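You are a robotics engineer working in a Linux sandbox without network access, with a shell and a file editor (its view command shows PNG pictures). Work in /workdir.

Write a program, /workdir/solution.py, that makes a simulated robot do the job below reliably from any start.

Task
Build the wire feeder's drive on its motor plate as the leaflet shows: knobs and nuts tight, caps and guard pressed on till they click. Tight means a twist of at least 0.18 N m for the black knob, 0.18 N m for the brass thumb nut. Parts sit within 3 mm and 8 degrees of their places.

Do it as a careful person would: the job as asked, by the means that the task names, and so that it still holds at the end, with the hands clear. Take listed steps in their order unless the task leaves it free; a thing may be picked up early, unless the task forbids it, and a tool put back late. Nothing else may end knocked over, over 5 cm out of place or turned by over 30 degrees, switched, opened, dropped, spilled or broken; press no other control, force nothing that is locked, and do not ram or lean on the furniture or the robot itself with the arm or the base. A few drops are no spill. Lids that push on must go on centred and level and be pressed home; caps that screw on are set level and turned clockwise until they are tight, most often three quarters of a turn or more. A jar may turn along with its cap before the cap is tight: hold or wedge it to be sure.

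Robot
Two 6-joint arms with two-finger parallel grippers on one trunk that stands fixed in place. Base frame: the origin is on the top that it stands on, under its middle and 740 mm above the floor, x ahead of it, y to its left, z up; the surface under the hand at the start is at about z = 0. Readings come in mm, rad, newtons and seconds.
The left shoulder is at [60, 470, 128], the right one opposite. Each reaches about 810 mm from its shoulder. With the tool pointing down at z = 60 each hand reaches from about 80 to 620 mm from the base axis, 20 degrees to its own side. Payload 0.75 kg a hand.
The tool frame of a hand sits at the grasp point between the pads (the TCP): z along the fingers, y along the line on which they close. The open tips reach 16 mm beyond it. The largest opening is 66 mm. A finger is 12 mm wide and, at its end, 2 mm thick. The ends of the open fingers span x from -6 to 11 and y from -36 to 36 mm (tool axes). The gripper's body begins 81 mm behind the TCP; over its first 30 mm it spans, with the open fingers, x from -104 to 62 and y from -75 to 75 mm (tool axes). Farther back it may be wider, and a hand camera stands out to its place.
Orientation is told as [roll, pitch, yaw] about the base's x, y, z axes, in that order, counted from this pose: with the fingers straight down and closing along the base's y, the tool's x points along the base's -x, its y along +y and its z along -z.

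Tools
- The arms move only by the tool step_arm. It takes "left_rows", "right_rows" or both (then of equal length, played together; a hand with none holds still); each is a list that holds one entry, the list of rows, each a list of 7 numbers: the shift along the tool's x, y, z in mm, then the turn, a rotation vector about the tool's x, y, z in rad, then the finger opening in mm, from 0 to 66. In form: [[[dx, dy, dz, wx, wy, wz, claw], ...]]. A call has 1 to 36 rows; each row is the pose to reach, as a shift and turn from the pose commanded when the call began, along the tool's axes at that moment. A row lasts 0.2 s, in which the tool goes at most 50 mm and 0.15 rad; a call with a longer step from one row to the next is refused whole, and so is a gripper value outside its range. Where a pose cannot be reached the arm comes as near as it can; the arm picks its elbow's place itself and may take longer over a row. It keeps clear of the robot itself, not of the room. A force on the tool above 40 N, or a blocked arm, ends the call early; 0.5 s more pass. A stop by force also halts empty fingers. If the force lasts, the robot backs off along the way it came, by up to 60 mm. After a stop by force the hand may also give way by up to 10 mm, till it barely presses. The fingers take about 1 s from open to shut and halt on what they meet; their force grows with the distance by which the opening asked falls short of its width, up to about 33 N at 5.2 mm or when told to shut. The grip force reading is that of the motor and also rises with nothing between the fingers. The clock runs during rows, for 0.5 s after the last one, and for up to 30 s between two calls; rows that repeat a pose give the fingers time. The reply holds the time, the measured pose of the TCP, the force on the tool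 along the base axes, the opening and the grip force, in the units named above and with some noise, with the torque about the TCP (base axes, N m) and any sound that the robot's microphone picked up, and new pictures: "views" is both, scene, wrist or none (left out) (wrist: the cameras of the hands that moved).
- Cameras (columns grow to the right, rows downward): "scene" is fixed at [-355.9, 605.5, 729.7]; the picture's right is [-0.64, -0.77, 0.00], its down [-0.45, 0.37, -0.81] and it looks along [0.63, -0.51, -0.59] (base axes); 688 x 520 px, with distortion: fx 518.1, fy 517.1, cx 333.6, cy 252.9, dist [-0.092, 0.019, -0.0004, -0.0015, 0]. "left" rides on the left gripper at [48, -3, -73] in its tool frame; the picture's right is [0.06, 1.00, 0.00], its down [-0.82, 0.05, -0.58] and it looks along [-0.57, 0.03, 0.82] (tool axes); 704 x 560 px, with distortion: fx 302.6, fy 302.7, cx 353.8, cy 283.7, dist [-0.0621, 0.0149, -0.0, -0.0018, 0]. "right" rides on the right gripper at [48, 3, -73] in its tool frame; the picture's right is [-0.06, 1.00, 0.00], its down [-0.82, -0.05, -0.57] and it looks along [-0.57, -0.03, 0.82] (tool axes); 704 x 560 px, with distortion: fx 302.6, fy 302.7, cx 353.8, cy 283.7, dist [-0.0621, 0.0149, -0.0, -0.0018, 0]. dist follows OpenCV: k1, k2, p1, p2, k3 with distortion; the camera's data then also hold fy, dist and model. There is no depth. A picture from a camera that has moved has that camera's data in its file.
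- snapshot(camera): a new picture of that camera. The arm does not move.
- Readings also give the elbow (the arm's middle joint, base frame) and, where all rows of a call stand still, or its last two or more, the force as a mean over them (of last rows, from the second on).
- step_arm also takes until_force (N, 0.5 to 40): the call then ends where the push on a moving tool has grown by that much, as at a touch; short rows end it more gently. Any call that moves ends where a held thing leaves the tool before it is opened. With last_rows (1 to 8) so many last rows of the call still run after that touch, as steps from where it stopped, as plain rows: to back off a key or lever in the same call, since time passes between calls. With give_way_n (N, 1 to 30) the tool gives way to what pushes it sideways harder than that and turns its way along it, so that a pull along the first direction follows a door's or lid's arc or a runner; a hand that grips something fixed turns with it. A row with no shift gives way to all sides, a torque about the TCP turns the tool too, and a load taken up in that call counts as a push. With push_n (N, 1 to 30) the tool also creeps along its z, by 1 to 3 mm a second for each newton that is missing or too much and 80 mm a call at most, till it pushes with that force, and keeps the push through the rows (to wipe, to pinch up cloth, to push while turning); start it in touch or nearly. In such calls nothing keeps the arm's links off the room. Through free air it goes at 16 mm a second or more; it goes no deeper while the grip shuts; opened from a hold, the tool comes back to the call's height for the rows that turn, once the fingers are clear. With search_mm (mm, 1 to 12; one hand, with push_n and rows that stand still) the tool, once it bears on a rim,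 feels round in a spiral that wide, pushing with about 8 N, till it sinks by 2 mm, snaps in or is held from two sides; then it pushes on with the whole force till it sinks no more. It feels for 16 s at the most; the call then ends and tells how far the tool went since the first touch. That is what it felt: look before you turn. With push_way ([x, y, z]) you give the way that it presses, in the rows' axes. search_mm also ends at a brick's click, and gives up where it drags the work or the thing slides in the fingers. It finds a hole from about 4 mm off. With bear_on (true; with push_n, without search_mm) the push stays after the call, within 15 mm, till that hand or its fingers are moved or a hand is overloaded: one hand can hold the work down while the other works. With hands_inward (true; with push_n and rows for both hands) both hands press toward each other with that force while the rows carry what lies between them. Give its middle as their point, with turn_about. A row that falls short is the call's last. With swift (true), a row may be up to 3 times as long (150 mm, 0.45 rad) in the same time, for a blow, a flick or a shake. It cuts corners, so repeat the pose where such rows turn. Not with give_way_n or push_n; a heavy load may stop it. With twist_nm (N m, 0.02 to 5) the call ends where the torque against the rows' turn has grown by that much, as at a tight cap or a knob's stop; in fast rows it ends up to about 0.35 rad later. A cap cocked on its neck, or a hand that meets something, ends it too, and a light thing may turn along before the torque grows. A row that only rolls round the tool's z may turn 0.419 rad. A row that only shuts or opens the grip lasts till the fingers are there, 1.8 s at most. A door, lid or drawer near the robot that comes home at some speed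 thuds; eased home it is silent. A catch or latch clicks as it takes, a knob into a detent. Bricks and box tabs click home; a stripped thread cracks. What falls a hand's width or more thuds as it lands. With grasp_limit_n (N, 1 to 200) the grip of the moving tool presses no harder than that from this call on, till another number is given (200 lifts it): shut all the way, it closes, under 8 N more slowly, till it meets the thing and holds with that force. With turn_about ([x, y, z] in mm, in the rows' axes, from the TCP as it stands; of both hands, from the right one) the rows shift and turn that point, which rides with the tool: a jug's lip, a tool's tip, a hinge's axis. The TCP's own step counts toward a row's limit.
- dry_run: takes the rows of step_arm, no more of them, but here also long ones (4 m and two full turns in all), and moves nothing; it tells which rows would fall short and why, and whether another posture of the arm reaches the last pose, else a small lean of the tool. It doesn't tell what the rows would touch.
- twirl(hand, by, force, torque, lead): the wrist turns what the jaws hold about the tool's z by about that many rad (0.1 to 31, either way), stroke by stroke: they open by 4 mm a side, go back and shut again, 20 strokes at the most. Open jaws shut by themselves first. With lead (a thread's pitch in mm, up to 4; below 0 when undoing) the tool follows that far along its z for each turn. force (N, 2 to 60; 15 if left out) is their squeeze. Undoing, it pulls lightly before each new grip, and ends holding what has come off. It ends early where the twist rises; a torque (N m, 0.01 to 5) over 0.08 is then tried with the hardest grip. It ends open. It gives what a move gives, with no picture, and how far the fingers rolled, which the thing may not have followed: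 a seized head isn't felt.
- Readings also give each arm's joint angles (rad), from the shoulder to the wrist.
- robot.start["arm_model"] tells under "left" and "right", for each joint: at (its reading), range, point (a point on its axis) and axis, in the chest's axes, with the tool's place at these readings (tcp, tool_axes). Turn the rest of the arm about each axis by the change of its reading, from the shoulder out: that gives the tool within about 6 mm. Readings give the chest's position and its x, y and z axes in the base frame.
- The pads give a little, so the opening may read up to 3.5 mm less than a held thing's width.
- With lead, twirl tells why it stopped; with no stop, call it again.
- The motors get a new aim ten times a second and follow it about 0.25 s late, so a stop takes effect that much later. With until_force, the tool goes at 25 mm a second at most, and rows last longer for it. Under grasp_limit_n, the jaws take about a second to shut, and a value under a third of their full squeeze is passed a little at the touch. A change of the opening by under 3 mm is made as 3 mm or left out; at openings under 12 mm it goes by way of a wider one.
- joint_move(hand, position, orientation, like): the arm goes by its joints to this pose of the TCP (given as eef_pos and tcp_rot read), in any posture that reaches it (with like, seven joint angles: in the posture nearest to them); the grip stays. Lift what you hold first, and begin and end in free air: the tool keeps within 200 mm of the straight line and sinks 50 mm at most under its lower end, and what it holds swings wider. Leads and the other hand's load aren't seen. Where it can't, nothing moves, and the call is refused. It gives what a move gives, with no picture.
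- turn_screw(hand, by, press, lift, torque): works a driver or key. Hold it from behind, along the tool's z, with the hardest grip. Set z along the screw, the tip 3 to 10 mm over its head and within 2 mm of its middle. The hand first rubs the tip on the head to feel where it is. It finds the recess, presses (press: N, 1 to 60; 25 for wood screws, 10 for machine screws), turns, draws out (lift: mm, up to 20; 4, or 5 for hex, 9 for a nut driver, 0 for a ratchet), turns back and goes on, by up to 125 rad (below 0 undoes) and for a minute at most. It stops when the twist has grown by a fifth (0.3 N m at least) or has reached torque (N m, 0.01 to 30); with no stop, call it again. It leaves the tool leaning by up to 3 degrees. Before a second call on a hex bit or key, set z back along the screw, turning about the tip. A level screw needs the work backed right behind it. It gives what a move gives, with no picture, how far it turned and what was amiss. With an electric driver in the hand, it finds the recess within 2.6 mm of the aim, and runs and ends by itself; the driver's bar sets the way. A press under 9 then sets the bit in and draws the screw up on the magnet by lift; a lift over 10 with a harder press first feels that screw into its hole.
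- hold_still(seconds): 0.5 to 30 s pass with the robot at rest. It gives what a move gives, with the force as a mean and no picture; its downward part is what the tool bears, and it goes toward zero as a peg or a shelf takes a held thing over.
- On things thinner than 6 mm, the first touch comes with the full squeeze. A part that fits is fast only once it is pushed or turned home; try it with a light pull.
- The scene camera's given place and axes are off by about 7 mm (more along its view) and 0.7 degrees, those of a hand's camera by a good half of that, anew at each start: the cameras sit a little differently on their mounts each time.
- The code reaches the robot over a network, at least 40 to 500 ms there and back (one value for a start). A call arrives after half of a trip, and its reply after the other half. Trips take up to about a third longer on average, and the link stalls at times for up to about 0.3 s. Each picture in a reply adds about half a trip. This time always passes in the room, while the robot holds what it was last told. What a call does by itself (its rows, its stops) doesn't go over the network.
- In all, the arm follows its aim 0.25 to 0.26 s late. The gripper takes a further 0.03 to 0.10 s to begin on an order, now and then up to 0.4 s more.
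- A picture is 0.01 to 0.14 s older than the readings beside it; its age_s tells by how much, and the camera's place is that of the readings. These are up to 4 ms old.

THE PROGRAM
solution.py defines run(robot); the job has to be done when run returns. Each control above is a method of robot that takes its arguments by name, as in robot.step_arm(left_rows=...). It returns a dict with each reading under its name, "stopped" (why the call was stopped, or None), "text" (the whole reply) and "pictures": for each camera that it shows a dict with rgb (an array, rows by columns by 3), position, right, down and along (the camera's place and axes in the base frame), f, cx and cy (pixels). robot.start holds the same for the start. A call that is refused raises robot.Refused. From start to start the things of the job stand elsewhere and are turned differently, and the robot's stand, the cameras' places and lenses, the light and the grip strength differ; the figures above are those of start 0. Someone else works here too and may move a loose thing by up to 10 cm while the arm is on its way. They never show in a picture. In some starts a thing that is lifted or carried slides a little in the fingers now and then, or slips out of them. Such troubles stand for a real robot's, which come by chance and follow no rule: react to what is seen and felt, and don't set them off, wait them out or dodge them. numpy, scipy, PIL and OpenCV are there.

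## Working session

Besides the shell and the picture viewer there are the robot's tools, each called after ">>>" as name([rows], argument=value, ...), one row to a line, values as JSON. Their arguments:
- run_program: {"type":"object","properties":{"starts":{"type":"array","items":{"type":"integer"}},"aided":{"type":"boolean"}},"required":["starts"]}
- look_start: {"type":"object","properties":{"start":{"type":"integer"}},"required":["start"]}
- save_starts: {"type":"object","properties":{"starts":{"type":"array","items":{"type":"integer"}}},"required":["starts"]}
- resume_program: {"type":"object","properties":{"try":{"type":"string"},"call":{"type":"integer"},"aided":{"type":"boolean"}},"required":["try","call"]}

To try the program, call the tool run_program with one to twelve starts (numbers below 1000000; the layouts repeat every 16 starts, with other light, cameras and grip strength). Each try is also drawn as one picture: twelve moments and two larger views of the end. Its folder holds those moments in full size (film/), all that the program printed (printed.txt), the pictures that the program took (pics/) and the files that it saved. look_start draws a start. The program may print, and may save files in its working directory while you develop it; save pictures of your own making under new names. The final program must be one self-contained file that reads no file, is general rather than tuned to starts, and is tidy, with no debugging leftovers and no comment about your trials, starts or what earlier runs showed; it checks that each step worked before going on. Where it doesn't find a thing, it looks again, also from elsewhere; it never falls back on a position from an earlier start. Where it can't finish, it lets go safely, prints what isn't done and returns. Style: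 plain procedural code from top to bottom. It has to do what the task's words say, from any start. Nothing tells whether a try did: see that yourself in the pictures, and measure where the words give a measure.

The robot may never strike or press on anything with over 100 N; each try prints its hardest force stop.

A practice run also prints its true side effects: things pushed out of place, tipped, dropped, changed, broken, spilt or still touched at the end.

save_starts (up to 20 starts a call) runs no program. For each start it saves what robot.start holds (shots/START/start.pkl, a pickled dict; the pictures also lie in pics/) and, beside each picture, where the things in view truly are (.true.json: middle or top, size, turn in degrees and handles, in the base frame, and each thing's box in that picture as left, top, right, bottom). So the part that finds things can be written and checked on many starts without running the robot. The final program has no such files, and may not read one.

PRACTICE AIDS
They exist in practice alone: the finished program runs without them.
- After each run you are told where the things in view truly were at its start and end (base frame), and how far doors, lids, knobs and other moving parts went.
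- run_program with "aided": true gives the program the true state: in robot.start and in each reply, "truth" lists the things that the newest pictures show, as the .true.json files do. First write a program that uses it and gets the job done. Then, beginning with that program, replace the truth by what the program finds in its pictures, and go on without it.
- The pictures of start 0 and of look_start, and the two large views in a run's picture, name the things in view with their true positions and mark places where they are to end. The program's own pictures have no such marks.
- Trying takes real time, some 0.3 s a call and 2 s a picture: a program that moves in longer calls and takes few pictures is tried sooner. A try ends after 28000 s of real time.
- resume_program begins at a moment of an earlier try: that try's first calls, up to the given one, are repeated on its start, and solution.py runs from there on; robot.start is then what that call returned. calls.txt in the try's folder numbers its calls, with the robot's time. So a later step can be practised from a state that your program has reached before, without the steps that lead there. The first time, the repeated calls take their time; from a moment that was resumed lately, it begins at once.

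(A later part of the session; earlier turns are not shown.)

```bash
cd /workdir; ls; wc -l src/*.py dev/main5.py; cat build.sh resume.sh
```

```text
build.sh
dev
pics
resume.sh
runs
shots
solution.py
src
start0
  179 src/10_geometry.py
   68 src/20_shapes.py
   86 src/22_parts.py
  156 src/30_edges.py
  233 src/40_arm.py
   70 src/45_colours.py
  146 src/50_calibrate.py
  177 src/55_find.py
   73 src/60_handle.py
   66 src/62_stock.py
  110 src/65_pick.py
  113 src/70_seat.py
   58 src/72_fasten.py
   94 src/75_plan.py
   73 dev/main5.py
 1702 total
#!/bin/bash
# usage: build.sh [dev [main.py]]
cd /workdir
if [ "$1" = dev ]; then
  if [ -n "$2" ]; then cat $(ls src/[0-8]*.py) $2 dev/harness.py > solution.py; else cat src/[0-9]*.py dev/harness.py > solution.py; fi
else cat src/[0-9]*.py | grep -v '# dev$' > solution.py; fi
python3 -m py_compile solution.py && rm -rf __pycache__
#!/bin/bash
# usage: resume.sh RUN CALL main.py : embeds the last dumped state at or before CALL
cd /workdir && python3 - "$@" <<'PY'
import sys,glob,pickle,base64,zlib
run,call,main=sys.argv[1:4]
LOG,N=pickle.load(open(glob.glob(f'runs/*{run}*')[-1]+'/log.pkl','rb'))
off=([a[1] for n,a,k in N if a[0]=='offset'] or [0])[0]
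S=[(n-1+off,a[1]) for n,a,k in N if a[0]=='state']
print('states at',[n for n,_ in S])
n,state=[s for s in S if s[0]<=int(call)][-1]
open('dev/_main.py','w').write(open(main).read()+'\nimport base64, pickle, zlib\nSTATE = pickle.loads(zlib.decompress(base64.b64decode(%r)))\nOFFSET = %d\n'%(base64.b64encode(zlib.compress(pickle.dumps(state))),n))
print('resume at call',n)
PY
./build.sh dev dev/_main.py
```

```bash
cd /workdir; cat src/10_geometry.py src/22_parts.py
```

```text
import cv2
import numpy as np
from scipy.optimize import least_squares
from scipy.spatial import ConvexHull
from scipy.spatial.transform import Rotation


# ---------------------------------------------------------------- poses (4 x 4, mm)

def turn(vector):
    return Rotation.from_rotvec(np.asarray(vector, float)).as_matrix()


def turn_of(matrix):
    return Rotation.from_matrix(matrix[:3, :3]).as_rotvec()


def pose(shift=(0, 0, 0), rotation=(0, 0, 0)):
    """A pose from a shift and a rotation vector or matrix."""
    result = np.eye(4)
    result[:3, :3] = turn(rotation) if np.ndim(rotation) == 1 else rotation
    result[:3, 3] = shift
    return result


def flat(x, y, z=0.0, yaw=0.0):
    return pose((x, y, z), (0, 0, yaw))


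def inverse(frame):
    return pose(-frame[:3, :3].T @ frame[:3, 3], frame[:3, :3].T)


def carry(frame, points):
    return np.asarray(points, float) @ frame[:3, :3].T + frame[:3, 3]


def twist_of(frame):
    return np.r_[frame[:3, 3], turn_of(frame)]


def unit(vectors):
    vectors = np.asarray(vectors, float)
    return vectors / np.maximum(np.linalg.norm(vectors, axis=-1, keepdims=True), 1e-9)


def yaw_of(frame):
    return np.arctan2(frame[1, 0] - frame[0, 1], frame[0, 0] + frame[1, 1])


def tilt_of(frame):
    return np.arccos(np.clip(frame[2, 2], -1, 1))


def levelled(frame):
    return flat(*frame[:3, 3], yaw_of(frame))


def wrap(angle, period=2 * np.pi):
    return (angle + period / 2) % period - period / 2


# ---------------------------------------------------------------- shapes made of convex solids

def circle(radius, z, x=0.0, y=0.0, corners=32):
    angles = np.arange(corners) * 2 * np.pi / corners
    return np.c_[x + radius * np.cos(angles), y + radius * np.sin(angles), np.full(corners, float(z))]


def lathe(*profile, x=0.0, y=0.0, corners=32):
    """The corners of an upright round solid with this profile of (radius, z)."""
    return np.vstack([circle(radius, z, x, y, corners) for radius, z in profile])


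def spout(z, *profile, corners=12):
    """The corners of a round solid that lies along x at height z; profile is of (radius, x)."""
    return lathe(*profile, corners=corners)[:, [2, 0, 1]] + (0, 0, z)


def block(xs, ys, zs):
    return np.array([(x, y, z) for x in xs for y in ys for z in zs], float)


def along_lines(starts, ends, spacing):
    """Evenly spread points on the lines, their directions, and the line that each lies on."""
    counts = np.maximum(1, np.round(np.linalg.norm(ends - starts, axis=1) / spacing)).astype(int)
    line = np.repeat(np.arange(len(counts)), counts)
    share = np.concatenate([(np.arange(count) + 0.5) / count for count in counts])
    return starts[line] + (ends - starts)[line] * share[:, None], unit(ends - starts)[line], line


def make_shape(solids, marks=(), hidden=(), spacing=1.5):
    """solids: convex point sets; marks: closed outlines on upper faces; hidden: solids that only block the view."""
    bodies, edges = [], []
    for number, corners in enumerate([*solids, *hidden]):
        hull = ConvexHull(corners)
        middle = (corners.min(0) + corners.max(0)) / 2
        bodies.append(dict(planes=np.unique(hull.equations.round(5), axis=0), corners=corners[hull.vertices],
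                           middle=middle, radius=np.linalg.norm(corners - middle, axis=1).max()))
        if number >= len(solids):
            continue
        face, side = np.nonzero(hull.neighbors > np.arange(len(hull.neighbors))[:, None])
        first, second = hull.equations[face, :3], hull.equations[hull.neighbors[face, side], :3]
        real = (first * second).sum(1) < 0.9999
        ends = [corners[hull.simplices[face, (side + k) % 3]][real] for k in (1, 2)]
        points, tangents, line = along_lines(*ends, spacing)
        edges.append((points, tangents, first[real][line], second[real][line], np.zeros(len(line), bool)))
    for mark in marks:
        points, tangents, line = along_lines(mark, np.roll(mark, 1, 0), spacing)
        up = np.tile((0.0, 0.0, 1.0), (len(line), 1))
        edges.append((points, tangents, up, up, np.ones(len(line), bool)))
    return gather_shape(edges, bodies)


def gather_shape(edges, bodies):
    corners = np.vstack([body["corners"] for body in bodies])
    return dict(zip(("points", "tangents", "first", "second", "painted"), map(np.concatenate, zip(*edges))),
                bodies=bodies, corners=corners, radius=np.linalg.norm(corners, axis=1).max())


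def join_shapes(things):
    """One shape made of these (shape, pose)."""
    edges, bodies = [], []
    for shape, place in things:
        turned = [shape[name] @ place[:3, :3].T for name in ("tangents", "first", "second")]
        edges.append((carry(place, shape["points"]), *turned, shape["painted"]))
        bodies += [dict(body, planes=body["planes"] @ inverse(place), corners=carry(place, body["corners"]),
                        middle=carry(place, body["middle"])) for body in shape["bodies"]]
    return gather_shape(edges, bodies)


def gap_to(shape, points, enough):
    """About how near the points come to the shape; below 0 one is inside."""
    points = points[(points ** 2).sum(1) < (shape["radius"] + max(enough, 0)) ** 2]
    for body in shape["bodies"] if len(points) else ():
        near = points[((points - body["middle"]) ** 2).sum(1) < (body["radius"] + max(enough, 0)) ** 2]
        if len(near):
            enough = min(enough, (near @ body["planes"][:, :3].T + body["planes"][:, 3]).max(1).min())
    return enough


def clearance(movers, things, enough):
    """The least gap between two lists of (shape, pose), or enough if it is wider."""
    for shape, place in movers:
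        for other, spot in things:
            if np.linalg.norm(place[:3, 3] - spot[:3, 3]) < shape["radius"] + other["radius"] + enough:
                relative = inverse(spot) @ place
                enough = gap_to(other, carry(relative, shape["points"]), enough)
                enough = gap_to(shape, carry(inverse(relative), other["points"][::3]), enough)
    return enough


def crosses(shape, origins, ways, near, far, margin=0.0):
    """Which of the lines origin + s * way, near < s < far, pass through the shape, grown by margin."""
    hit = np.zeros(len(origins), bool)
    for body in shape["bodies"]:
        offsets = body["middle"] - origins
        gaps = (offsets ** 2).sum(1) - (offsets * ways).sum(1) ** 2
        index = np.nonzero(~hit & (gaps < (body["radius"] + abs(margin)) ** 2))[0]
        if len(index) == 0:
            continue
        normals = body["planes"][:, :3].T
        slope = ways[index] @ normals + 1e-9
        reach = (margin - body["planes"][:, 3] - origins[index] @ normals) / slope
        enter = np.maximum(np.where(slope < 0, reach, -1e9).max(1), near)
        leave = np.minimum(np.where(slope > 0, reach, 1e9).min(1), np.broadcast_to(far, len(hit))[index])
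        hit[index] = enter < leave
    return hit


def blocked(points, blockers):
    """Which points (camera frame) are hidden by the blockers: (shape, pose in the camera frame, margin)."""
    hidden = np.zeros(len(points), bool)
    for shape, place, margin in blockers:
        back = inverse(place)
        local = carry(back, points)
        ways = back[:3, 3] - local
        hidden |= crosses(shape, local, unit(ways), 0.3, np.linalg.norm(ways, axis=1), margin)
    return hidden


def make_kind(name, solids, colours, grip, width, marks=(), coats=(), period=0.0, closing=None, ends=((0, 0, 0),),
              start=0.0):
    """A kind of part, with its origin under its axis.

    colours: one for each solid; coats: coloured areas on top; grip: where the fingertips' middle takes it;
    width: its width there; period: the turn after which it looks the same (0 for round parts);
    closing: the hand's yaw at which the fingers meet its flat sides (None if any will do);
    ends: the points that have to meet the seat; start: how far over its seat it rests till it is turned or pressed.
    """
    shape = make_shape(solids, marks, spacing=1.2)
    low, high = shape["corners"].min(0), shape["corners"].max(0)
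    return dict(name=name, shape=shape, solids=list(zip(solids, colours)), coats=coats, grip=np.array(grip, float),
                width=width, period=period, height=high[2], middle=(low + high) / 2, half=(high - low) / 2,
                size=(high - low).max(), closing=closing, keyed=len(ends) > 1, bite=0.5 if closing is None else 2.0,
                ends=np.array(ends, float), start=start)


def wheel_kind(name, colour, radius, thickness, hub, height):
    return make_kind(name, [lathe((radius, 0), (radius, thickness)), lathe((hub, thickness), (hub, height))],
                     [colour] * 2, (0, 0, thickness + 3.5), 2 * hub, [circle(4.1, height)])


def roll_kind(name, colour, ring_colour, radius, bevel, outer, inner, bore):
    rings = [circle(size, 12) for size in (outer, inner, bore)]
    return make_kind(name, [lathe((radius - bevel, 0), (radius, bevel), (radius, 12 - bevel), (radius - bevel, 12))],
                     [colour], (0, 0, 4.5), 2 * radius, rings, [(rings[0], ring_colour), (rings[1], colour)])


def guide_kind(name, colour, spouts, period):
    return make_kind(name, [block((-8.9, 8.9), (-6.8, 6.8), (0, 27.3)), *spouts], [colour] * (1 + len(spouts)),
                     (0, 0, 15.0), 13.6, period=period, closing=0.0, ends=((9, 0, 0), (-9, 0, 0)))


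def end_guide_kind(name, colour, nozzle):
    return guide_kind(name, colour, [spout(15.7, (nozzle, 8.9), (1.6, 24.2)), spout(15.7, (4.2, -8.9), (4.2, -15.6)),
                                     spout(15.7, (6, -15.6), (6, -21.7))], 2 * np.pi)


ARM_LENGTH, ARM_SWING = 45.0, np.radians(19.6)
GEAR = wheel_kind("white gear", "white", 24.4, 9.7, 7.6, 22)
PINION = wheel_kind("brass pinion", "brass", 15.0, 9.0, 7.1, 20)
INLET = end_guide_kind("blue inlet guide", "blue", 3.4)
MIDDLE = guide_kind("black middle guide", "dark", [spout(15.3, (3.6, 8.9 * end), (1.5, 18 * end)) for end in (1, -1)], np.pi)
OUTLET = end_guide_kind("brass outlet guide", "brass", 2.6)
DRIVE_ROLL = roll_kind("yellow drive roll", "dark", "brass", 18.5, 1.9, 15.3, 11.5, 9.3)
PRESSURE_ROLL = roll_kind("silver pressure roll", "silver", "dark", 18.3, 1.5, 15.0, 11.6, 6.3)
KNOB = make_kind("black knob", [lathe((10, 0), (10, 14.7)), lathe((13.8, 14.7), (13.8, 26.2), (12, 28), corners=8)],
                 ["dark"] * 2, (0, 0, 18.0), 25.4, period=np.pi / 4, start=8.0)
NUT = make_kind("brass thumb nut", [lathe((8.1, 0), (8.1, 7.3)), lathe((12.7, 7.3), (12.7, 17.4), (10.4, 18))],
                ["brass"] * 2, (0, 0, 10.0), 25.4, [circle(4.3, 18)], start=9.0)
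CAP = make_kind("red cap", [lathe((9, 0), (9, 12.3), (5.2, 13.5), (1, 14))], ["red"], (0, 0, 4.5), 18.0, start=1.0)
ARM = make_kind("green pressure arm",
                [lathe((10.8, 0), (10.8, 22.8)), block((0, ARM_LENGTH), (-7.4, 7.4), (0, 8.7)),
                 lathe((12.3, 0), (12.3, 9.1), x=ARM_LENGTH), lathe((5, 9.1), (5, 22.8), x=ARM_LENGTH, corners=16),
                 lathe((2.8, 22.8), (2.8, 31), x=ARM_LENGTH, corners=12)],
                ["green"] * 3 + ["silver"] * 2, (0, 0, 11.0), 21.6, [circle(4.25, 22.8)], period=2 * np.pi,
                ends=((0, 0, 0), (ARM_LENGTH / 2, 0, 0)))
GUARD = make_kind("orange gear guard",
                  [block((-19.6, 0.1), (-60.7, 60.7), (0, 24.2)), block((0.1, 10.4), (-13.5, 13.5), (22.2, 24.2)),
                   *(lathe((6, 0), (6, 23), y=y, corners=16) for y in (60, -60)),
                   block((-15.3, -2), (-13.5, 13.5), (24.2, 35.7))],
                  ["orange"] * 5, (-8.6, 0, 27.5), 13.3, period=2 * np.pi, closing=np.pi / 2,
                  ends=((0, 60, 0), (0, -60, 0)), start=1.5)
KINDS = (GEAR, PINION, INLET, MIDDLE, OUTLET, DRIVE_ROLL, KNOB, ARM, NUT, PRESSURE_ROLL, CAP, GUARD)


def seat(kind, spot, side=1, z=0.0, yaw=0.0):
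    return dict(kind=kind, place=flat(spot[0], side * spot[1], z, yaw), side=side)


def leaflet_steps():
    """The parts' places on the plate, step by step. Rolls and caps ride on the arms, and their places follow them."""
    pin = np.array(ARM_POST) - ARM_LENGTH * np.array([np.sin(ARM_SWING), np.cos(ARM_SWING)])
    sides = (1, -1)
    return [[*(seat(GEAR, GEAR_POST, side) for side in sides), seat(PINION, PINION_POST)],
            [seat(MIDDLE, POCKET, 0, yaw=np.pi / 2), seat(INLET, POCKET, 1, yaw=-np.pi / 2),
             seat(OUTLET, POCKET, -1, yaw=np.pi / 2)],
            [seat(DRIVE_ROLL, GEAR_POST, side, 10.0) for side in sides],
            [seat(KNOB, GEAR_POST, side, 22.0) for side in sides],
            [seat(ARM, ARM_POST, side, yaw=-side * (np.pi / 2 + ARM_SWING)) for side in sides],
            [seat(NUT, ARM_POST, side, 23.0) for side in sides],
            [seat(PRESSURE_ROLL, pin, side, 9.2) for side in sides],
            [seat(CAP, pin, side, 22.0) for side in sides],
            [seat(GUARD, GUARD_PIN, 0)]]
```

```bash
cd /workdir; cat src/40_arm.py
```

```text
# ---------------------------------------------------------------- the arms

UPPER_ARM, FOREARM, WRIST = 305.9, 300.0, 200.0
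LOWEST_JOINTS = np.array([-2.95, -1.55, 0.25, -2.9, 0.05, -2.95])
HIGHEST_JOINTS = np.array([2.95, 1.37, 2.82, 2.9, 2.14, 2.95])
DOWN = pose(rotation=np.diag([-1.0, 1.0, -1.0]))
MIRROR = np.diag([1.0, -1.0, 1.0, 1.0])
OPEN = 66.0

# How far each flaw of an arm may go: joint zeros, sag, lean of the base, link lengths, the camera's seat.
FLAW_DOUBT = np.r_[[0.045] * 6, [0.015] * 3, [0.012] * 2, [2.0] * 2, [3.5] * 3, [0.006] * 3]
NO_FLAWS = np.zeros(len(FLAW_DOUBT))
# A fine move starts this far from its goal, so that friction always holds the joints on the same side.
RUN_IN = np.array([0.007, -0.012, -0.014, -0.012, 0.016, 0.010])


def new_hand(robot, name):
    hand = dict(robot=robot, name=name, side=1 if name == "left" else -1, reading=robot.start,
                claw=OPEN, flaws=NO_FLAWS, held=None, backed=np.zeros(6), heard="")
    hand["shoulder"] = np.array([60.0, 470.0 * hand["side"], 128.0])
    hand["mount"] = inverse(read_tool(hand)) @ given_camera(robot.start["pictures"][name])
    return hand


def read(hand, name):
    return hand["reading"][hand["name"] + "_" + name]


def read_tool(hand):
    return pose(read(hand, "eef_pos"), Rotation.from_euler("xyz", read(hand, "tcp_rot")).as_matrix()) @ DOWN


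def given_camera(picture):
    left, _, right = np.linalg.svd(np.array([picture["right"], picture["down"], picture["along"]], float).T)
    return pose(picture["position"], left @ right)


def hinge(axis, angle, length=0.0):
    """A turn about y (axis 1) or z (axis 2), followed by a step along the new z."""
    c, s = np.cos(angle), np.sin(angle)
    if axis == 1:
        return np.array([[c, 0, s, s * length], [0, 1, 0, 0], [-s, 0, c, c * length], [0, 0, 0, 1]])
    return np.array([[c, -s, 0, 0], [s, c, 0, 0], [0, 0, 1, length], [0, 0, 0, 1]])


def tool_at(hand, joints, flaws=NO_FLAWS):
    """The tool's pose at these joint angles; with no flaws, the pose that the robot reads."""
    upper, fore, wrist = np.sin(np.cumsum(joints[[1, 2, 4]]))
    angles = joints + flaws[:6]
    angles[[1, 2, 4]] += flaws[6:9] * (0.75 * upper + 0.45 * fore + 0.1 * wrist - 0.8, fore + 0.25 * wrist - 1, wrist)
    return (pose(hand["shoulder"], (*flaws[9:11], 0)) @ hinge(2, angles[0]) @ hinge(1, angles[1], UPPER_ARM + flaws[11])
            @ hinge(1, angles[2], FOREARM + flaws[12]) @ hinge(2, angles[3]) @ hinge(1, angles[4])
            @ hinge(2, angles[5], WRIST))


def plain_joints(hand, tool):
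    x, y, z = tool[:3, 3] - WRIST * tool[:3, 2] - hand["shoulder"]
    bend = np.arccos(np.clip((x * x + y * y + z * z - UPPER_ARM ** 2 - FOREARM ** 2) / (2 * UPPER_ARM * FOREARM), -1, 1))
    lean = np.arctan2(np.hypot(x, y), z) - np.arctan2(FOREARM * np.sin(bend), UPPER_ARM + FOREARM * np.cos(bend))
    waist = np.arctan2(y, x)
    rest = (hinge(2, waist) @ hinge(1, lean + bend))[:3, :3].T @ tool[:3, :3]
    return np.array([waist, lean, bend, np.arctan2(rest[1, 2], rest[0, 2]), np.arccos(np.clip(rest[2, 2], -1, 1)),
                     np.arctan2(rest[2, 1], -rest[2, 0])])


def joints_now(hand):
    return plain_joints(hand, read_tool(hand))


def joints_for(hand, tool):
    """The joint readings at which the tool truly has this pose."""
    wanted = joints = plain_joints(hand, tool)
    for _ in range(3):
        joints = wrap(joints + wrap(wanted - plain_joints(hand, tool_at(hand, joints, hand["flaws"]))))
    return joints


def tool_now(hand):
    return tool_at(hand, joints_now(hand), hand["flaws"])


def camera_seat(hand, flaws):
    """The camera's pose in the tool's frame."""
    return pose(flaws[13:16]) @ hand["mount"] @ pose(rotation=flaws[16:19])


def joint_room(hand, tool):
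    """How far (rad) the joints stay from their ends at this pose; below 0 it is out of reach."""
    joints = joints_for(hand, tool)
    return min((joints - LOWEST_JOINTS).min(), (HIGHEST_JOINTS - joints).min())


def upright(x, y, z, yaw=0.0, pitch=0.0, roll=0.0):
    """A tool pose with the fingers down; a pitch below 0 points them ahead."""
    return flat(x, y, z, yaw) @ pose(rotation=(0, pitch, 0)) @ pose(rotation=(roll, 0, 0)) @ DOWN


def raised(frame, height):
    return pose((0, 0, height)) @ frame


def between(start, goal, count):
    """So many poses in even steps from one pose to another."""
    change = twist_of(inverse(start) @ goal)
    return [start @ pose(share * change[:3], share * change[3:]) for share in np.arange(1, count + 1) / count]


def aim_for(hand, joints):
    """The pose to ask for to get these joint readings: joints that back off have to be led by their slack."""
    reach = np.hypot(*(tool_at(hand, joints)[:2, 3] - hand["shoulder"][:2]))
    slack = np.sign(RUN_IN) * (0.007, 0.032 * min(reach / 500, 1), 0.013, 0.006, 0.004, 0.006)
    return tool_at(hand, joints + hand["backed"] * slack)


def send(hand, rows, **options):
    """Plays these rows (shift and turn) with the hand's opening. False if something stopped them."""
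    rows = [[*map(float, row), float(hand["claw"])] for row in rows]
    hand["reading"] = hand["robot"].step_arm(**{hand["name"] + "_rows": [rows]}, **options)
    hand["heard"] += str(hand["reading"].get("heard", ""))
    return not hand["reading"]["stopped"]


def still(count=1):
    return np.zeros((count, 6))


def play(hand, path, rest=0, **options):
    """Runs the arm through these joint readings, and waits for so many rows at the last."""
    joints = joints_now(hand)
    aims = [aim_for(hand, joints)]
    for before, after in zip([joints, *path], path):
        hand["backed"] = np.clip(hand["backed"] + np.sign(RUN_IN) * wrap(after - before) / 0.004, 0, 1)
        aim = aim_for(hand, after)
        step = twist_of(inverse(aims[-1]) @ aim)
        aims += between(aims[-1], aim, 1 + int(max(np.linalg.norm(step[:3]) / 49.5, np.linalg.norm(step[3:]) / 0.149)))
    aims += aims[-1:] * rest
    return all(send(hand, [twist_of(inverse(aims[first]) @ aim) for aim in aims[first + 1:first + 37]], **options)
               for first in range(0, len(aims) - 1, 36))


def arc(hand, start, goal, speed):
    """Joint readings on the way between two; the tool swings round the shoulder and eases in and out."""
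    ends = [hinge(2, -joints[0]) @ pose(-hand["shoulder"]) @ tool_at(hand, joints * (1, 1, 1, 1, 1, 0))
            for joints in (start, goal)]
    change, swing = turn_of(inverse(ends[0]) @ ends[1]), goal - start
    length = np.linalg.norm(ends[1][:3, 3] - ends[0][:3, 3]) + abs(swing[0]) * max(abs(end[0, 3]) for end in ends)
    angle = np.linalg.norm(change) + abs(swing[0] - swing[5]) + 0.5 * abs(swing[0])
    count = int(np.ceil(1.3 * max(length / speed, angle / 0.135, 0.5)))
    even = np.arange(1, count + 1) / count
    return [plain_joints(hand, pose(hand["shoulder"]) @ hinge(2, start[0] + share * swing[0])
                         @ pose((1 - share) * ends[0][:3, 3] + share * ends[1][:3, 3], ends[0][:3, :3] @ turn(share * change))
                         @ hinge(2, start[5] + share * swing[5])) for share in even - 0.045 * np.sin(2 * np.pi * even)]


def joints_within(hand, tool):
    return np.clip(joints_for(hand, tool), LOWEST_JOINTS - 0.05, HIGHEST_JOINTS + 0.05)


def go(hand, tool, speed=42.0, rest=0):
    """Brings the tool to about this true pose. False if something stopped it."""
    return play(hand, arc(hand, joints_now(hand), joints_within(hand, tool), speed), rest)


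def glide(hand, tool, step=2.5, rest=1, **options):
    """Moves the tool slowly and straight to this true pose. False if something stopped it."""
    ends = read_tool(hand), tool_at(hand, joints_within(hand, tool))
    change = twist_of(inverse(ends[0]) @ ends[1])
    count = 1 + int(max(np.linalg.norm(change[:3]), 100 * np.linalg.norm(change[3:])) / step)
    return play(hand, [plain_joints(hand, place) for place in between(*ends, count)], rest, **options)


def side_miss(hand, tool, points):
    """How far these points of the tool's frame are, at worst, beside where they would be with the tool at this pose."""
    return np.linalg.norm((carry(tool_now(hand), points) - carry(tool, points))[:, :2], axis=1).max()


def settle(hand, tool, within, tries, points=((0, 0, 16),)):
    """Brings the tool to this true pose, from a little above, until the points are within so many mm of their places."""
    goal = joints_for(hand, tool)
    for attempt in range(tries):
        if side_miss(hand, tool, points) < within * (1 + 0.15 * attempt) and abs(tool_now(hand)[2, 3] - tool[2, 3]) < 2.5:
            break
        path = arc(hand, joints_now(hand), goal + RUN_IN, 25.0) + [goal + share * RUN_IN for share in (1, 0.7, 0.45, 0.2, 0)]
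        if not play(hand, path, rest=1):
            return False
    return True


def set_claw(hand, width, **options):
    hand["claw"] = float(np.clip(width, 0, OPEN))
    send(hand, still(), **options)
    return read(hand, "width")


def finger_places(tool, width):
    return [tool @ flip @ pose((0, width / 2, 0)) for flip in (np.eye(4), MIRROR)]


def look(hand):
    """A picture from the hand's camera, with the readings that belong to it."""
    send(hand, still(), views="wrist")
    return view_of(hand, hand["reading"]["pictures"][hand["name"]])


def view_of(hand, picture):
    view = dict(picture, hand=hand, joints=joints_now(hand), width=read(hand, "width"))
    prepare_edges(view)
    return view


def camera_of(view, flaws=None):
    hand = view["hand"]
    flaws = hand["flaws"] if flaws is None else flaws
    return tool_at(hand, view["joints"], flaws) @ camera_seat(hand, flaws)


def fingers_in(view, margin=0.7):
    """The fingers, as blockers of the view."""
    tool = inverse(camera_seat(view["hand"], view["hand"]["flaws"]))
    return [(FINGER, place, margin) for place in finger_places(tool, view["width"])]


def aiming(hand, target, distance, attitude, row=130):
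    """The tool pose, turned as attitude, from which the camera sees the target that far off and in that row."""
    seat = camera_seat(hand, hand["flaws"])
    spot = carry(seat, distance * unit((0, (row - 280) / 300, 1)))
    return pose(np.asarray(target, float) - attitude[:3, :3] @ spot, attitude[:3, :3])


def drawn_back(tool, distance):
    return tool @ pose((0, 0, -distance))
```

```bash
cd /workdir; cat src/20_shapes.py src/30_edges.py src/45_colours.py
```

```text
# ---------------------------------------------------------------- the plate, the parts and the hand

PLATE_HEIGHT = 50.0
GEAR_POST, PINION_POST, ARM_POST = (-10.7, 32.1), (-29.8, 0.0), (42.05, 74.1)
STOP_PIN, GUARD_PIN, POCKET = (42.2, 26.5), (-36.0, 60.0), (7.95, 71.85)


def slab(half_x, half_y, radius, z):
    """The outline of a rectangle with round corners."""
    angles = np.radians(np.arange(0, 91, 15))
    corner = np.c_[half_x - radius * (1 - np.cos(angles)), half_y - radius * (1 - np.sin(angles))]
    outline = np.vstack([corner, (corner * (-1, 1))[::-1], -corner, (corner * (1, -1))[::-1]])
    return np.c_[outline, np.full(len(outline), float(z))]


def post(place, side, height, radius, tip):
    return lathe((radius, 0), (radius, height - 2.5), (tip, height), x=place[0], y=side * place[1], corners=16)


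def plate_shape():
    """Origin in the middle of the top face, x toward the motor."""
    solids = [np.vstack([slab(60.9, 98.9, 9.4, 0), slab(62, 100, 10.5, -1.1), slab(62, 100, 10.5, -8)]),
              post(PINION_POST, 1, 19.3, 4, 2.85)]
    for side in (1, -1):
        solids += [post(ARM_POST, side, 35.2, 4, 2.85), post(GEAR_POST, side, 33.3, 4, 2.85),
                   post(STOP_PIN, side, 8.3, 3, 1.5), post(GUARD_PIN, side, 12.4, 2.95, 1.7)]
        for y in (POCKET[1], 0, -POCKET[1]):
            solids += [block(side * np.array([7.25, 9.85]), (-4.4, 4.4), (0, 4.6)) + (POCKET[0], y, 0),
                       block((-3.9, 3.9), side * np.array([9.4, 12.0]), (0, 4.6)) + (POCKET[0], y, 0)]
    arrow = np.array([(55.7, 0.15, 0), (55.7, -22.3, 0), (59.65, -22.3, 0), (54.6, -35.25, 0),
                      (49.55, -22.3, 0), (53.45, -22.3, 0), (53.45, 0.15, 0)])
    motor = spout(-24, (25, 66), (25, 140), corners=16) + (0, -8, 0)
    foot = block((-70, 70), (-110, 110), (-PLATE_HEIGHT, 4 - PLATE_HEIGHT))
    return make_shape(solids, [arrow], [motor, foot, block((-58, 66), (-92, 92), (-46, -8.5))], spacing=2.0)


def leaflet_shape():
    """A tent of card. Origin in the middle of its front edge, x away from the robot."""
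    tent = np.array([(x, y, z) for x, z in ((0, 3), (149.5, 262), (192, 0)) for y in (-210, 210)], float)
    cells = [np.array([(0.5 * up - 0.3, y, 3 + 0.866 * up) for y, up in ((-half, low), (half, low), (half, high), (-half, high))])
             for half, low, high in ((202, 7, 269), (101, 7, 269), (202, 94, 182))]
    return make_shape([tent], cells, spacing=8.0)


def finger_solids():
    """The finger on the side of +y when shut: its tapering end, its knuckle and its root."""
    end = np.vstack([block((-3.2, 7.2), (0.2, 2.5), (16,)), block((18.4,), (4.1, 26.5), (-40,)),
                     block((-26.2,), (6.8, 33), (-56,))])
    knuckle = lathe((11.8, 4.6), (11.8, 26), x=14.4, y=-50.1, corners=16)[:, [0, 2, 1]]
    return end, knuckle, block((-30, 20), (4.5, 30), (-81, -48))


def both_fingers(solids, width):
    return [(solid + (0, width / 2, 0)) * (1, side, 1) for solid in solids for side in (1, -1)]


PLATE = plate_shape()
LEAFLET = leaflet_shape()
MAST = make_shape([lathe((48, 0), (48, 32), corners=16),
                   np.vstack([circle(38, 32, corners=12), circle(38, 500, x=-100, corners=12)])], spacing=6.0)
STAND = make_shape([carry(flat(0, 0, 0, np.pi / 8), lathe((116, 0), (116, 10), corners=8)),
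                    lathe((72, 10), (72, 165), corners=12), block((-200, 0), (-50, 50), (0, 70))], spacing=6.0)
LIMB = make_shape([lathe((48, -40), (48, 345), corners=8)], spacing=20.0)
FINGER = make_shape(finger_solids(), spacing=3.0)
PALM = make_shape([block((-104, 62), (-75, 75), (-81, -125)), block((30, 80), (-25, 25), (-59, -100)),
                   lathe((45, -125), (45, -230), corners=12)], spacing=8.0)


# ---------------------------------------------------------------- fitting shapes to the edges in a picture

def pixels(view, points):
    """Where points of the camera frame lie in the picture."""
    depth = np.maximum(points[..., 2], 1.0)
    x, y = np.clip(points[..., 0] / depth, -2, 2), np.clip(points[..., 1] / depth, -2, 2)
    k1, k2, p1, p2, k3 = view["dist"]
    r2 = x * x + y * y
    gain = 1 + r2 * (k1 + r2 * (k2 + r2 * k3))
    return np.stack([view["f"] * (x * gain + 2 * p1 * x * y + p2 * (r2 + 2 * x * x)) + view["cx"],
                     view["fy"] * (y * gain + p1 * (r2 + 2 * y * y) + 2 * p2 * x * y) + view["cy"]], -1)


def rays(view, spots):
    """The lines of sight (camera frame, depth 1) through these pixels."""
    lens = np.array([[view["f"], 0, view["cx"]], [0, view["fy"], view["cy"]], [0, 0, 1.0]])
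    plain = cv2.undistortPoints(np.asarray(spots, float).reshape(-1, 1, 2), lens, np.asarray(view["dist"], float))
    return np.c_[plain[:, 0], np.ones(len(plain))]


def in_frame(view, spots, border=3):
    height, width = view["rgb"].shape[:2]
    return ((spots >= border) & (spots <= (width - 1 - border, height - 1 - border))).all(-1)


def sample(image, spots):
    spots = spots.astype(np.float32)
    return cv2.remap(image, spots[..., 0], spots[..., 1], cv2.INTER_LINEAR, borderMode=cv2.BORDER_REPLICATE)


def seen_edges(view, shape, place, blockers=()):
    """The shape's visible edge points, their directions, and how surely each shows as an edge."""
    eye = inverse(place)[:3, 3]
    ways = unit(eye - shape["points"])
    first, second = (ways * shape["first"]).sum(1) > 0, (ways * shape["second"]).sum(1) > 0
    sharp = shape["painted"] | ((shape["first"] * shape["second"]).sum(1) < 0.6)
    steep = np.abs((ways * shape["tangents"]).sum(1)) < 0.97
    index = np.nonzero(((first != second) | (first & second & sharp)) & steep)[0]
    seen = carry(place, shape["points"][index])
    index = index[in_frame(view, pixels(view, seen)) & (seen[:, 2] > 5)]
    index = index[~blocked(carry(place, shape["points"][index]), [(shape, place, -0.05), *blockers])]
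    points, ways = shape["points"][index], ways[index]
    outward = unit(shape["first"][index] + shape["second"][index])
    outward = unit(outward - ways * (outward * ways).sum(1, keepdims=True))
    free = (first != second)[index] & ~crosses(shape, points + 0.4 * outward, -ways, -1e3, 1e3)
    weights = np.where(free | shape["painted"][index], 1.0, np.where((first != second)[index], 0.4, 0.25))
    return points, shape["tangents"][index], weights


def edge_normals(view, points, tangents):
    spots = pixels(view, points)
    along = unit(pixels(view, points + 0.1 * tangents) - spots)
    return spots, along[:, ::-1] * (1, -1)


def edge_strength(view, spots, normals):
    """How strongly the colour changes across the normals, 0 to 1; changes along them count against it."""
    tensor = sample(view["tensor"], spots)
    nx, ny = normals[..., 0], normals[..., 1]
    across = tensor[..., 0] * nx * nx + 2 * tensor[..., 1] * nx * ny + tensor[..., 2] * ny * ny
    return np.sqrt(np.maximum(across - 2 * (tensor[..., 0] + tensor[..., 2] - across), 0))


def prepare_edges(view):
    """Adds the colour gradients' outer product to the view; dark and bright areas count alike."""
    view["gain"] = np.float32(165 / max(np.percentile(view["rgb"][:230], 70), 10))
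    image = cv2.GaussianBlur(40 * np.log(view["rgb"].astype(np.float32) * view["gain"] + 50), (0, 0), 0.8)
    across, down = (cv2.Scharr(image, cv2.CV_32F, *order, scale=1 / 32) for order in ((1, 0), (0, 1)))
    view["tensor"] = np.dstack([(across * across).sum(2), (across * down).sum(2), (down * down).sum(2)])
    view["grain"] = 0.6 + 2.0 * np.sqrt(np.percentile(view["tensor"][..., 0] + view["tensor"][..., 2], 40))


def nearest_edges(view, spots, normals, reach):
    """For each spot the distance along its normal to the likeliest edge, and how clear that edge is (0 to 1)."""
    steps = np.arange(-np.ceil(reach + 1.5), np.ceil(reach + 1.5) + 0.1, 0.5)
    strength = edge_strength(view, spots[:, None] + normals[:, None] * steps[:, None], normals[:, None])
    strength = cv2.GaussianBlur(strength.astype(np.float32), (5, 1), 1.0)
    left, middle, right = strength[:, :-2], strength[:, 1:-1], strength[:, 2:]
    clear = np.where((middle >= left) & (middle > right), middle ** 2 / (middle ** 2 + view["grain"] ** 2), 0)
    merit = clear * np.sqrt(middle) * np.exp(-(steps[1:-1] / reach) ** 2)
    pick = (np.arange(len(spots)), merit.argmax(1))
    bend = np.minimum(left[pick] - 2 * middle[pick] + right[pick], -1e-6)
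    return steps[1:-1][pick[1]] + np.clip(0.25 * (left[pick] - right[pick]) / bend, -0.3, 0.3), clear[pick]


def edge_slopes(view, place, points, normals):
    """How far the points move along their normals in the picture for a shift and a turn of the shape."""
    seen = carry(place, points)
    spots = pixels(view, seen)
    shift = np.stack([((pixels(view, seen + 0.01 * axis) - spots) * normals).sum(1) * 100 for axis in place[:3, :3].T], 1)
    return np.c_[shift, np.cross(points, shift)]


def fit_shape(view, shape, guess, doubt, reaches, blockers=(), start=None):
    """Moves the shape from its guessed pose (camera frame) onto the picture's edges.

    doubt: how far the guess may be off along and about the shape's axes; reaches: pixels searched in each round.
    Returns the pose, the share of the edges that are confirmed, and what the picture tells (inverse covariance).
    """
    place = guess if start is None else start
    trust = np.diag(1 / np.asarray(doubt, float) ** 2)
    told = np.zeros((6, 6))
    for reach in reaches:
        points, tangents, weights = seen_edges(view, shape, place, blockers)
        if len(points) < 12:
            return place, 0.0, told
        spots, normals = edge_normals(view, carry(place, points), tangents @ place[:3, :3].T)
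        offsets, clear = nearest_edges(view, spots, normals, reach)
        slopes = edge_slopes(view, place, points, normals)
        back, step = twist_of(inverse(place) @ guess), np.zeros(6)
        for softness in np.array([1.0, 0.5, 0.3, 0.25]) * reach + 0.25:
            agree = clear / (1 + ((offsets - slopes @ step) / softness) ** 2) ** 2
            pull = slopes.T * weights * agree / (1 + 0.15 * reach ** 2)
            told = pull @ slopes
            step = np.linalg.solve(told + trust, pull @ offsets + trust @ back)
        place = place @ pose(step[:3], step[3:])
    agree = clear * np.exp(-((offsets - slopes @ step) / 1.3) ** 2)
    return place, (weights * agree).sum() / weights.sum(), told


def edge_maps(view, blur):
    """For eight directions, how clear an edge runs near each pixel."""
    if ("maps", blur) not in view:
        tensor = view["tensor"]
        maps = []
        for angle in np.arange(8) * np.pi / 8:
            nx, ny = np.float32(np.cos(angle)), np.float32(np.sin(angle))
            across = tensor[..., 0] * nx * nx + 2 * tensor[..., 1] * nx * ny + tensor[..., 2] * ny * ny
            power = np.maximum(across - 2 * (tensor[..., 0] + tensor[..., 2] - across), 0)
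            maps.append(cv2.GaussianBlur(power / (power + np.float32(2 * view["grain"] ** 2)), (0, 0), blur))
        view["maps", blur] = np.array(maps)
    return view["maps", blur]


def lattice(x, y, z, step):
    """All shifts in such steps that go no farther than x, y and z."""
    axes = [step * np.arange(-int(span / step), int(span / step) + 1) for span in (x, y, z)]
    return np.stack(np.meshgrid(*axes), -1).reshape(-1, 3)


def shift_shape(view, shape, place, shifts, blockers=(), blur=1.5):
    """The pose, moved by the shift (shape's axes) that lays the shape best on the edges, and how well (0 to 1)."""
    points, tangents, weights = seen_edges(view, shape, place, blockers)
    if len(points) < 12:
        return place, 0.0
    every = slice(None, None, 1 + len(points) // 200)
    points, weights = carry(place, points[every]), weights[every]
    normals = edge_normals(view, points, tangents[every] @ place[:3, :3].T)[1]
    directions = np.round(np.arctan2(normals[:, 1], normals[:, 0]) * 8 / np.pi).astype(int) % 8
    spots = np.round(pixels(view, points + (shifts @ place[:3, :3].T)[:, None])).astype(int)
    maps = edge_maps(view, blur)
    votes = maps[directions, spots[..., 1] % maps.shape[1], spots[..., 0] % maps.shape[2]] * in_frame(view, spots)
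    votes = votes @ weights / weights.sum()
    return place @ pose(shifts[votes.argmax()]), votes.max()


# ---------------------------------------------------------------- colours

# Each colour is a set of boxes in lightness, coolness and purpleness, all counted from the table's colour.
COLOURS = {
    "white": [((-0.25, 9), (0.055, 0.35), (-0.15, 0.15))],
    "silver": [((-0.55, 9), (0.055, 0.35), (-0.15, 0.2)), ((0.2, 9), (-0.1, 0.35), (-0.15, 0.2))],
    "dark": [((-9, -0.5), (-0.25, 0.4), (-0.14, 0.25)), ((-9, -0.12), (0.055, 0.4), (-0.12, 0.25))],
    "brass": [((-9, 9), (-9, -0.1), (-9, -0.05)), ((0.25, 9), (-9, 0.25), (-9, 0.15))],
    "red": [((-9, 9), (-9, -0.2), (0.42, 9))],
    "orange": [((-9, 9), (-9, -0.4), (-0.03, 0.42))],
    "blue": [((-9, 9), (0.42, 9), (-0.1, 9))],
    "green": [((-9, 9), (0.02, 0.6), (-9, -0.15))],
}


def hidden_pixels(view, blockers, step=4):
    """A mask of the pixels that these blockers cover."""
    height, width = view["rgb"].shape[:2]
    grid = np.stack(np.meshgrid(np.arange(step / 2, width, step), np.arange(step / 2, height, step)), -1)
    mask = blocked(3000 * rays(view, grid), blockers).reshape(grid.shape[:2]).astype(np.uint8)
    return cv2.resize(255 * mask, (width, height)) > 60


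def tints(view, free):
    """Lightness, redness and blueness of each pixel (logarithms), counted from the table's colour at that place."""
    image = np.log(cv2.GaussianBlur(view["rgb"].astype(np.float32) * view["gain"], (0, 0), 0.8) + 12)
    tint = np.dstack([image.mean(2), image[..., 0] - image[..., 1], image[..., 2] - image[..., 1]])
    height, width = free.shape
    y, x = np.mgrid[-1:1:height * 1j, -1:1:width * 1j].astype(np.float32)
    terms = np.dstack([np.ones_like(x), x, y, x * x, x * y, y * y])
    values, places = tint[::5, ::5][free[::5, ::5]], terms[::5, ::5][free[::5, ::5]]
    warm = (values[:, 2] < -0.08) & (values[:, 1] > 0) & (values[:, 0] > 4.3)
    fitted = np.zeros((6, 3))
    fitted[0] = np.median(values[warm] if warm.sum() > 100 else values, 0)
    for limit in (2.0, 1.5, 1.0, 1.0):
        alike = (np.abs(values - places @ fitted) < limit * np.array([0.15, 0.035, 0.045])).all(1)
        fitted += np.linalg.solve(places[alike].T @ places[alike] + 3 * np.eye(6),
                                  places[alike].T @ (values - places @ fitted)[alike])
    return tint - terms @ fitted.astype(np.float32)


def colour_shares(view, free):
    """For each colour a map of how well the pixels agree with it, 0 to 1."""
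    light, red, blue = np.moveaxis(tints(view, free), 2, 0)
    channels = ((light, 0.2), (blue - red, 0.05), (blue + red, 0.06))
    shares = {}
    for colour, boxes in COLOURS.items():
        depths = [np.min([np.minimum(values - low, high - values) / softness
                          for (values, softness), (low, high) in zip(channels, box)], 0) for box in boxes]
        shares[colour] = np.clip(0.5 + np.max(depths, 0), 0, 1) * free
    return dict(shares, any=np.max(list(shares.values()), 0))


def patches(mask, least):
    """The pixels (column, row) of each connected patch of at least that size, largest first."""
    count, labels, stats, _ = cv2.connectedComponentsWithStats(mask.astype(np.uint8))
    found = []
    for label in sorted(range(1, count), key=lambda label: -stats[label, 4]):
        left, top, width, height, size = stats[label]
        if size >= least:
            found.append(np.argwhere(labels[top:top + height, left:left + width] == label)[:, ::-1] + (left, top))
    return found


def on_level(view, camera, spots, height):
    """Where the lines of sight through these pixels meet the level of that height."""
    ways = rays(view, spots) @ camera[:3, :3].T
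    return camera[:3, 3] + ways * ((height - camera[2, 3]) / np.minimum(ways[:, 2:], -0.05))
```

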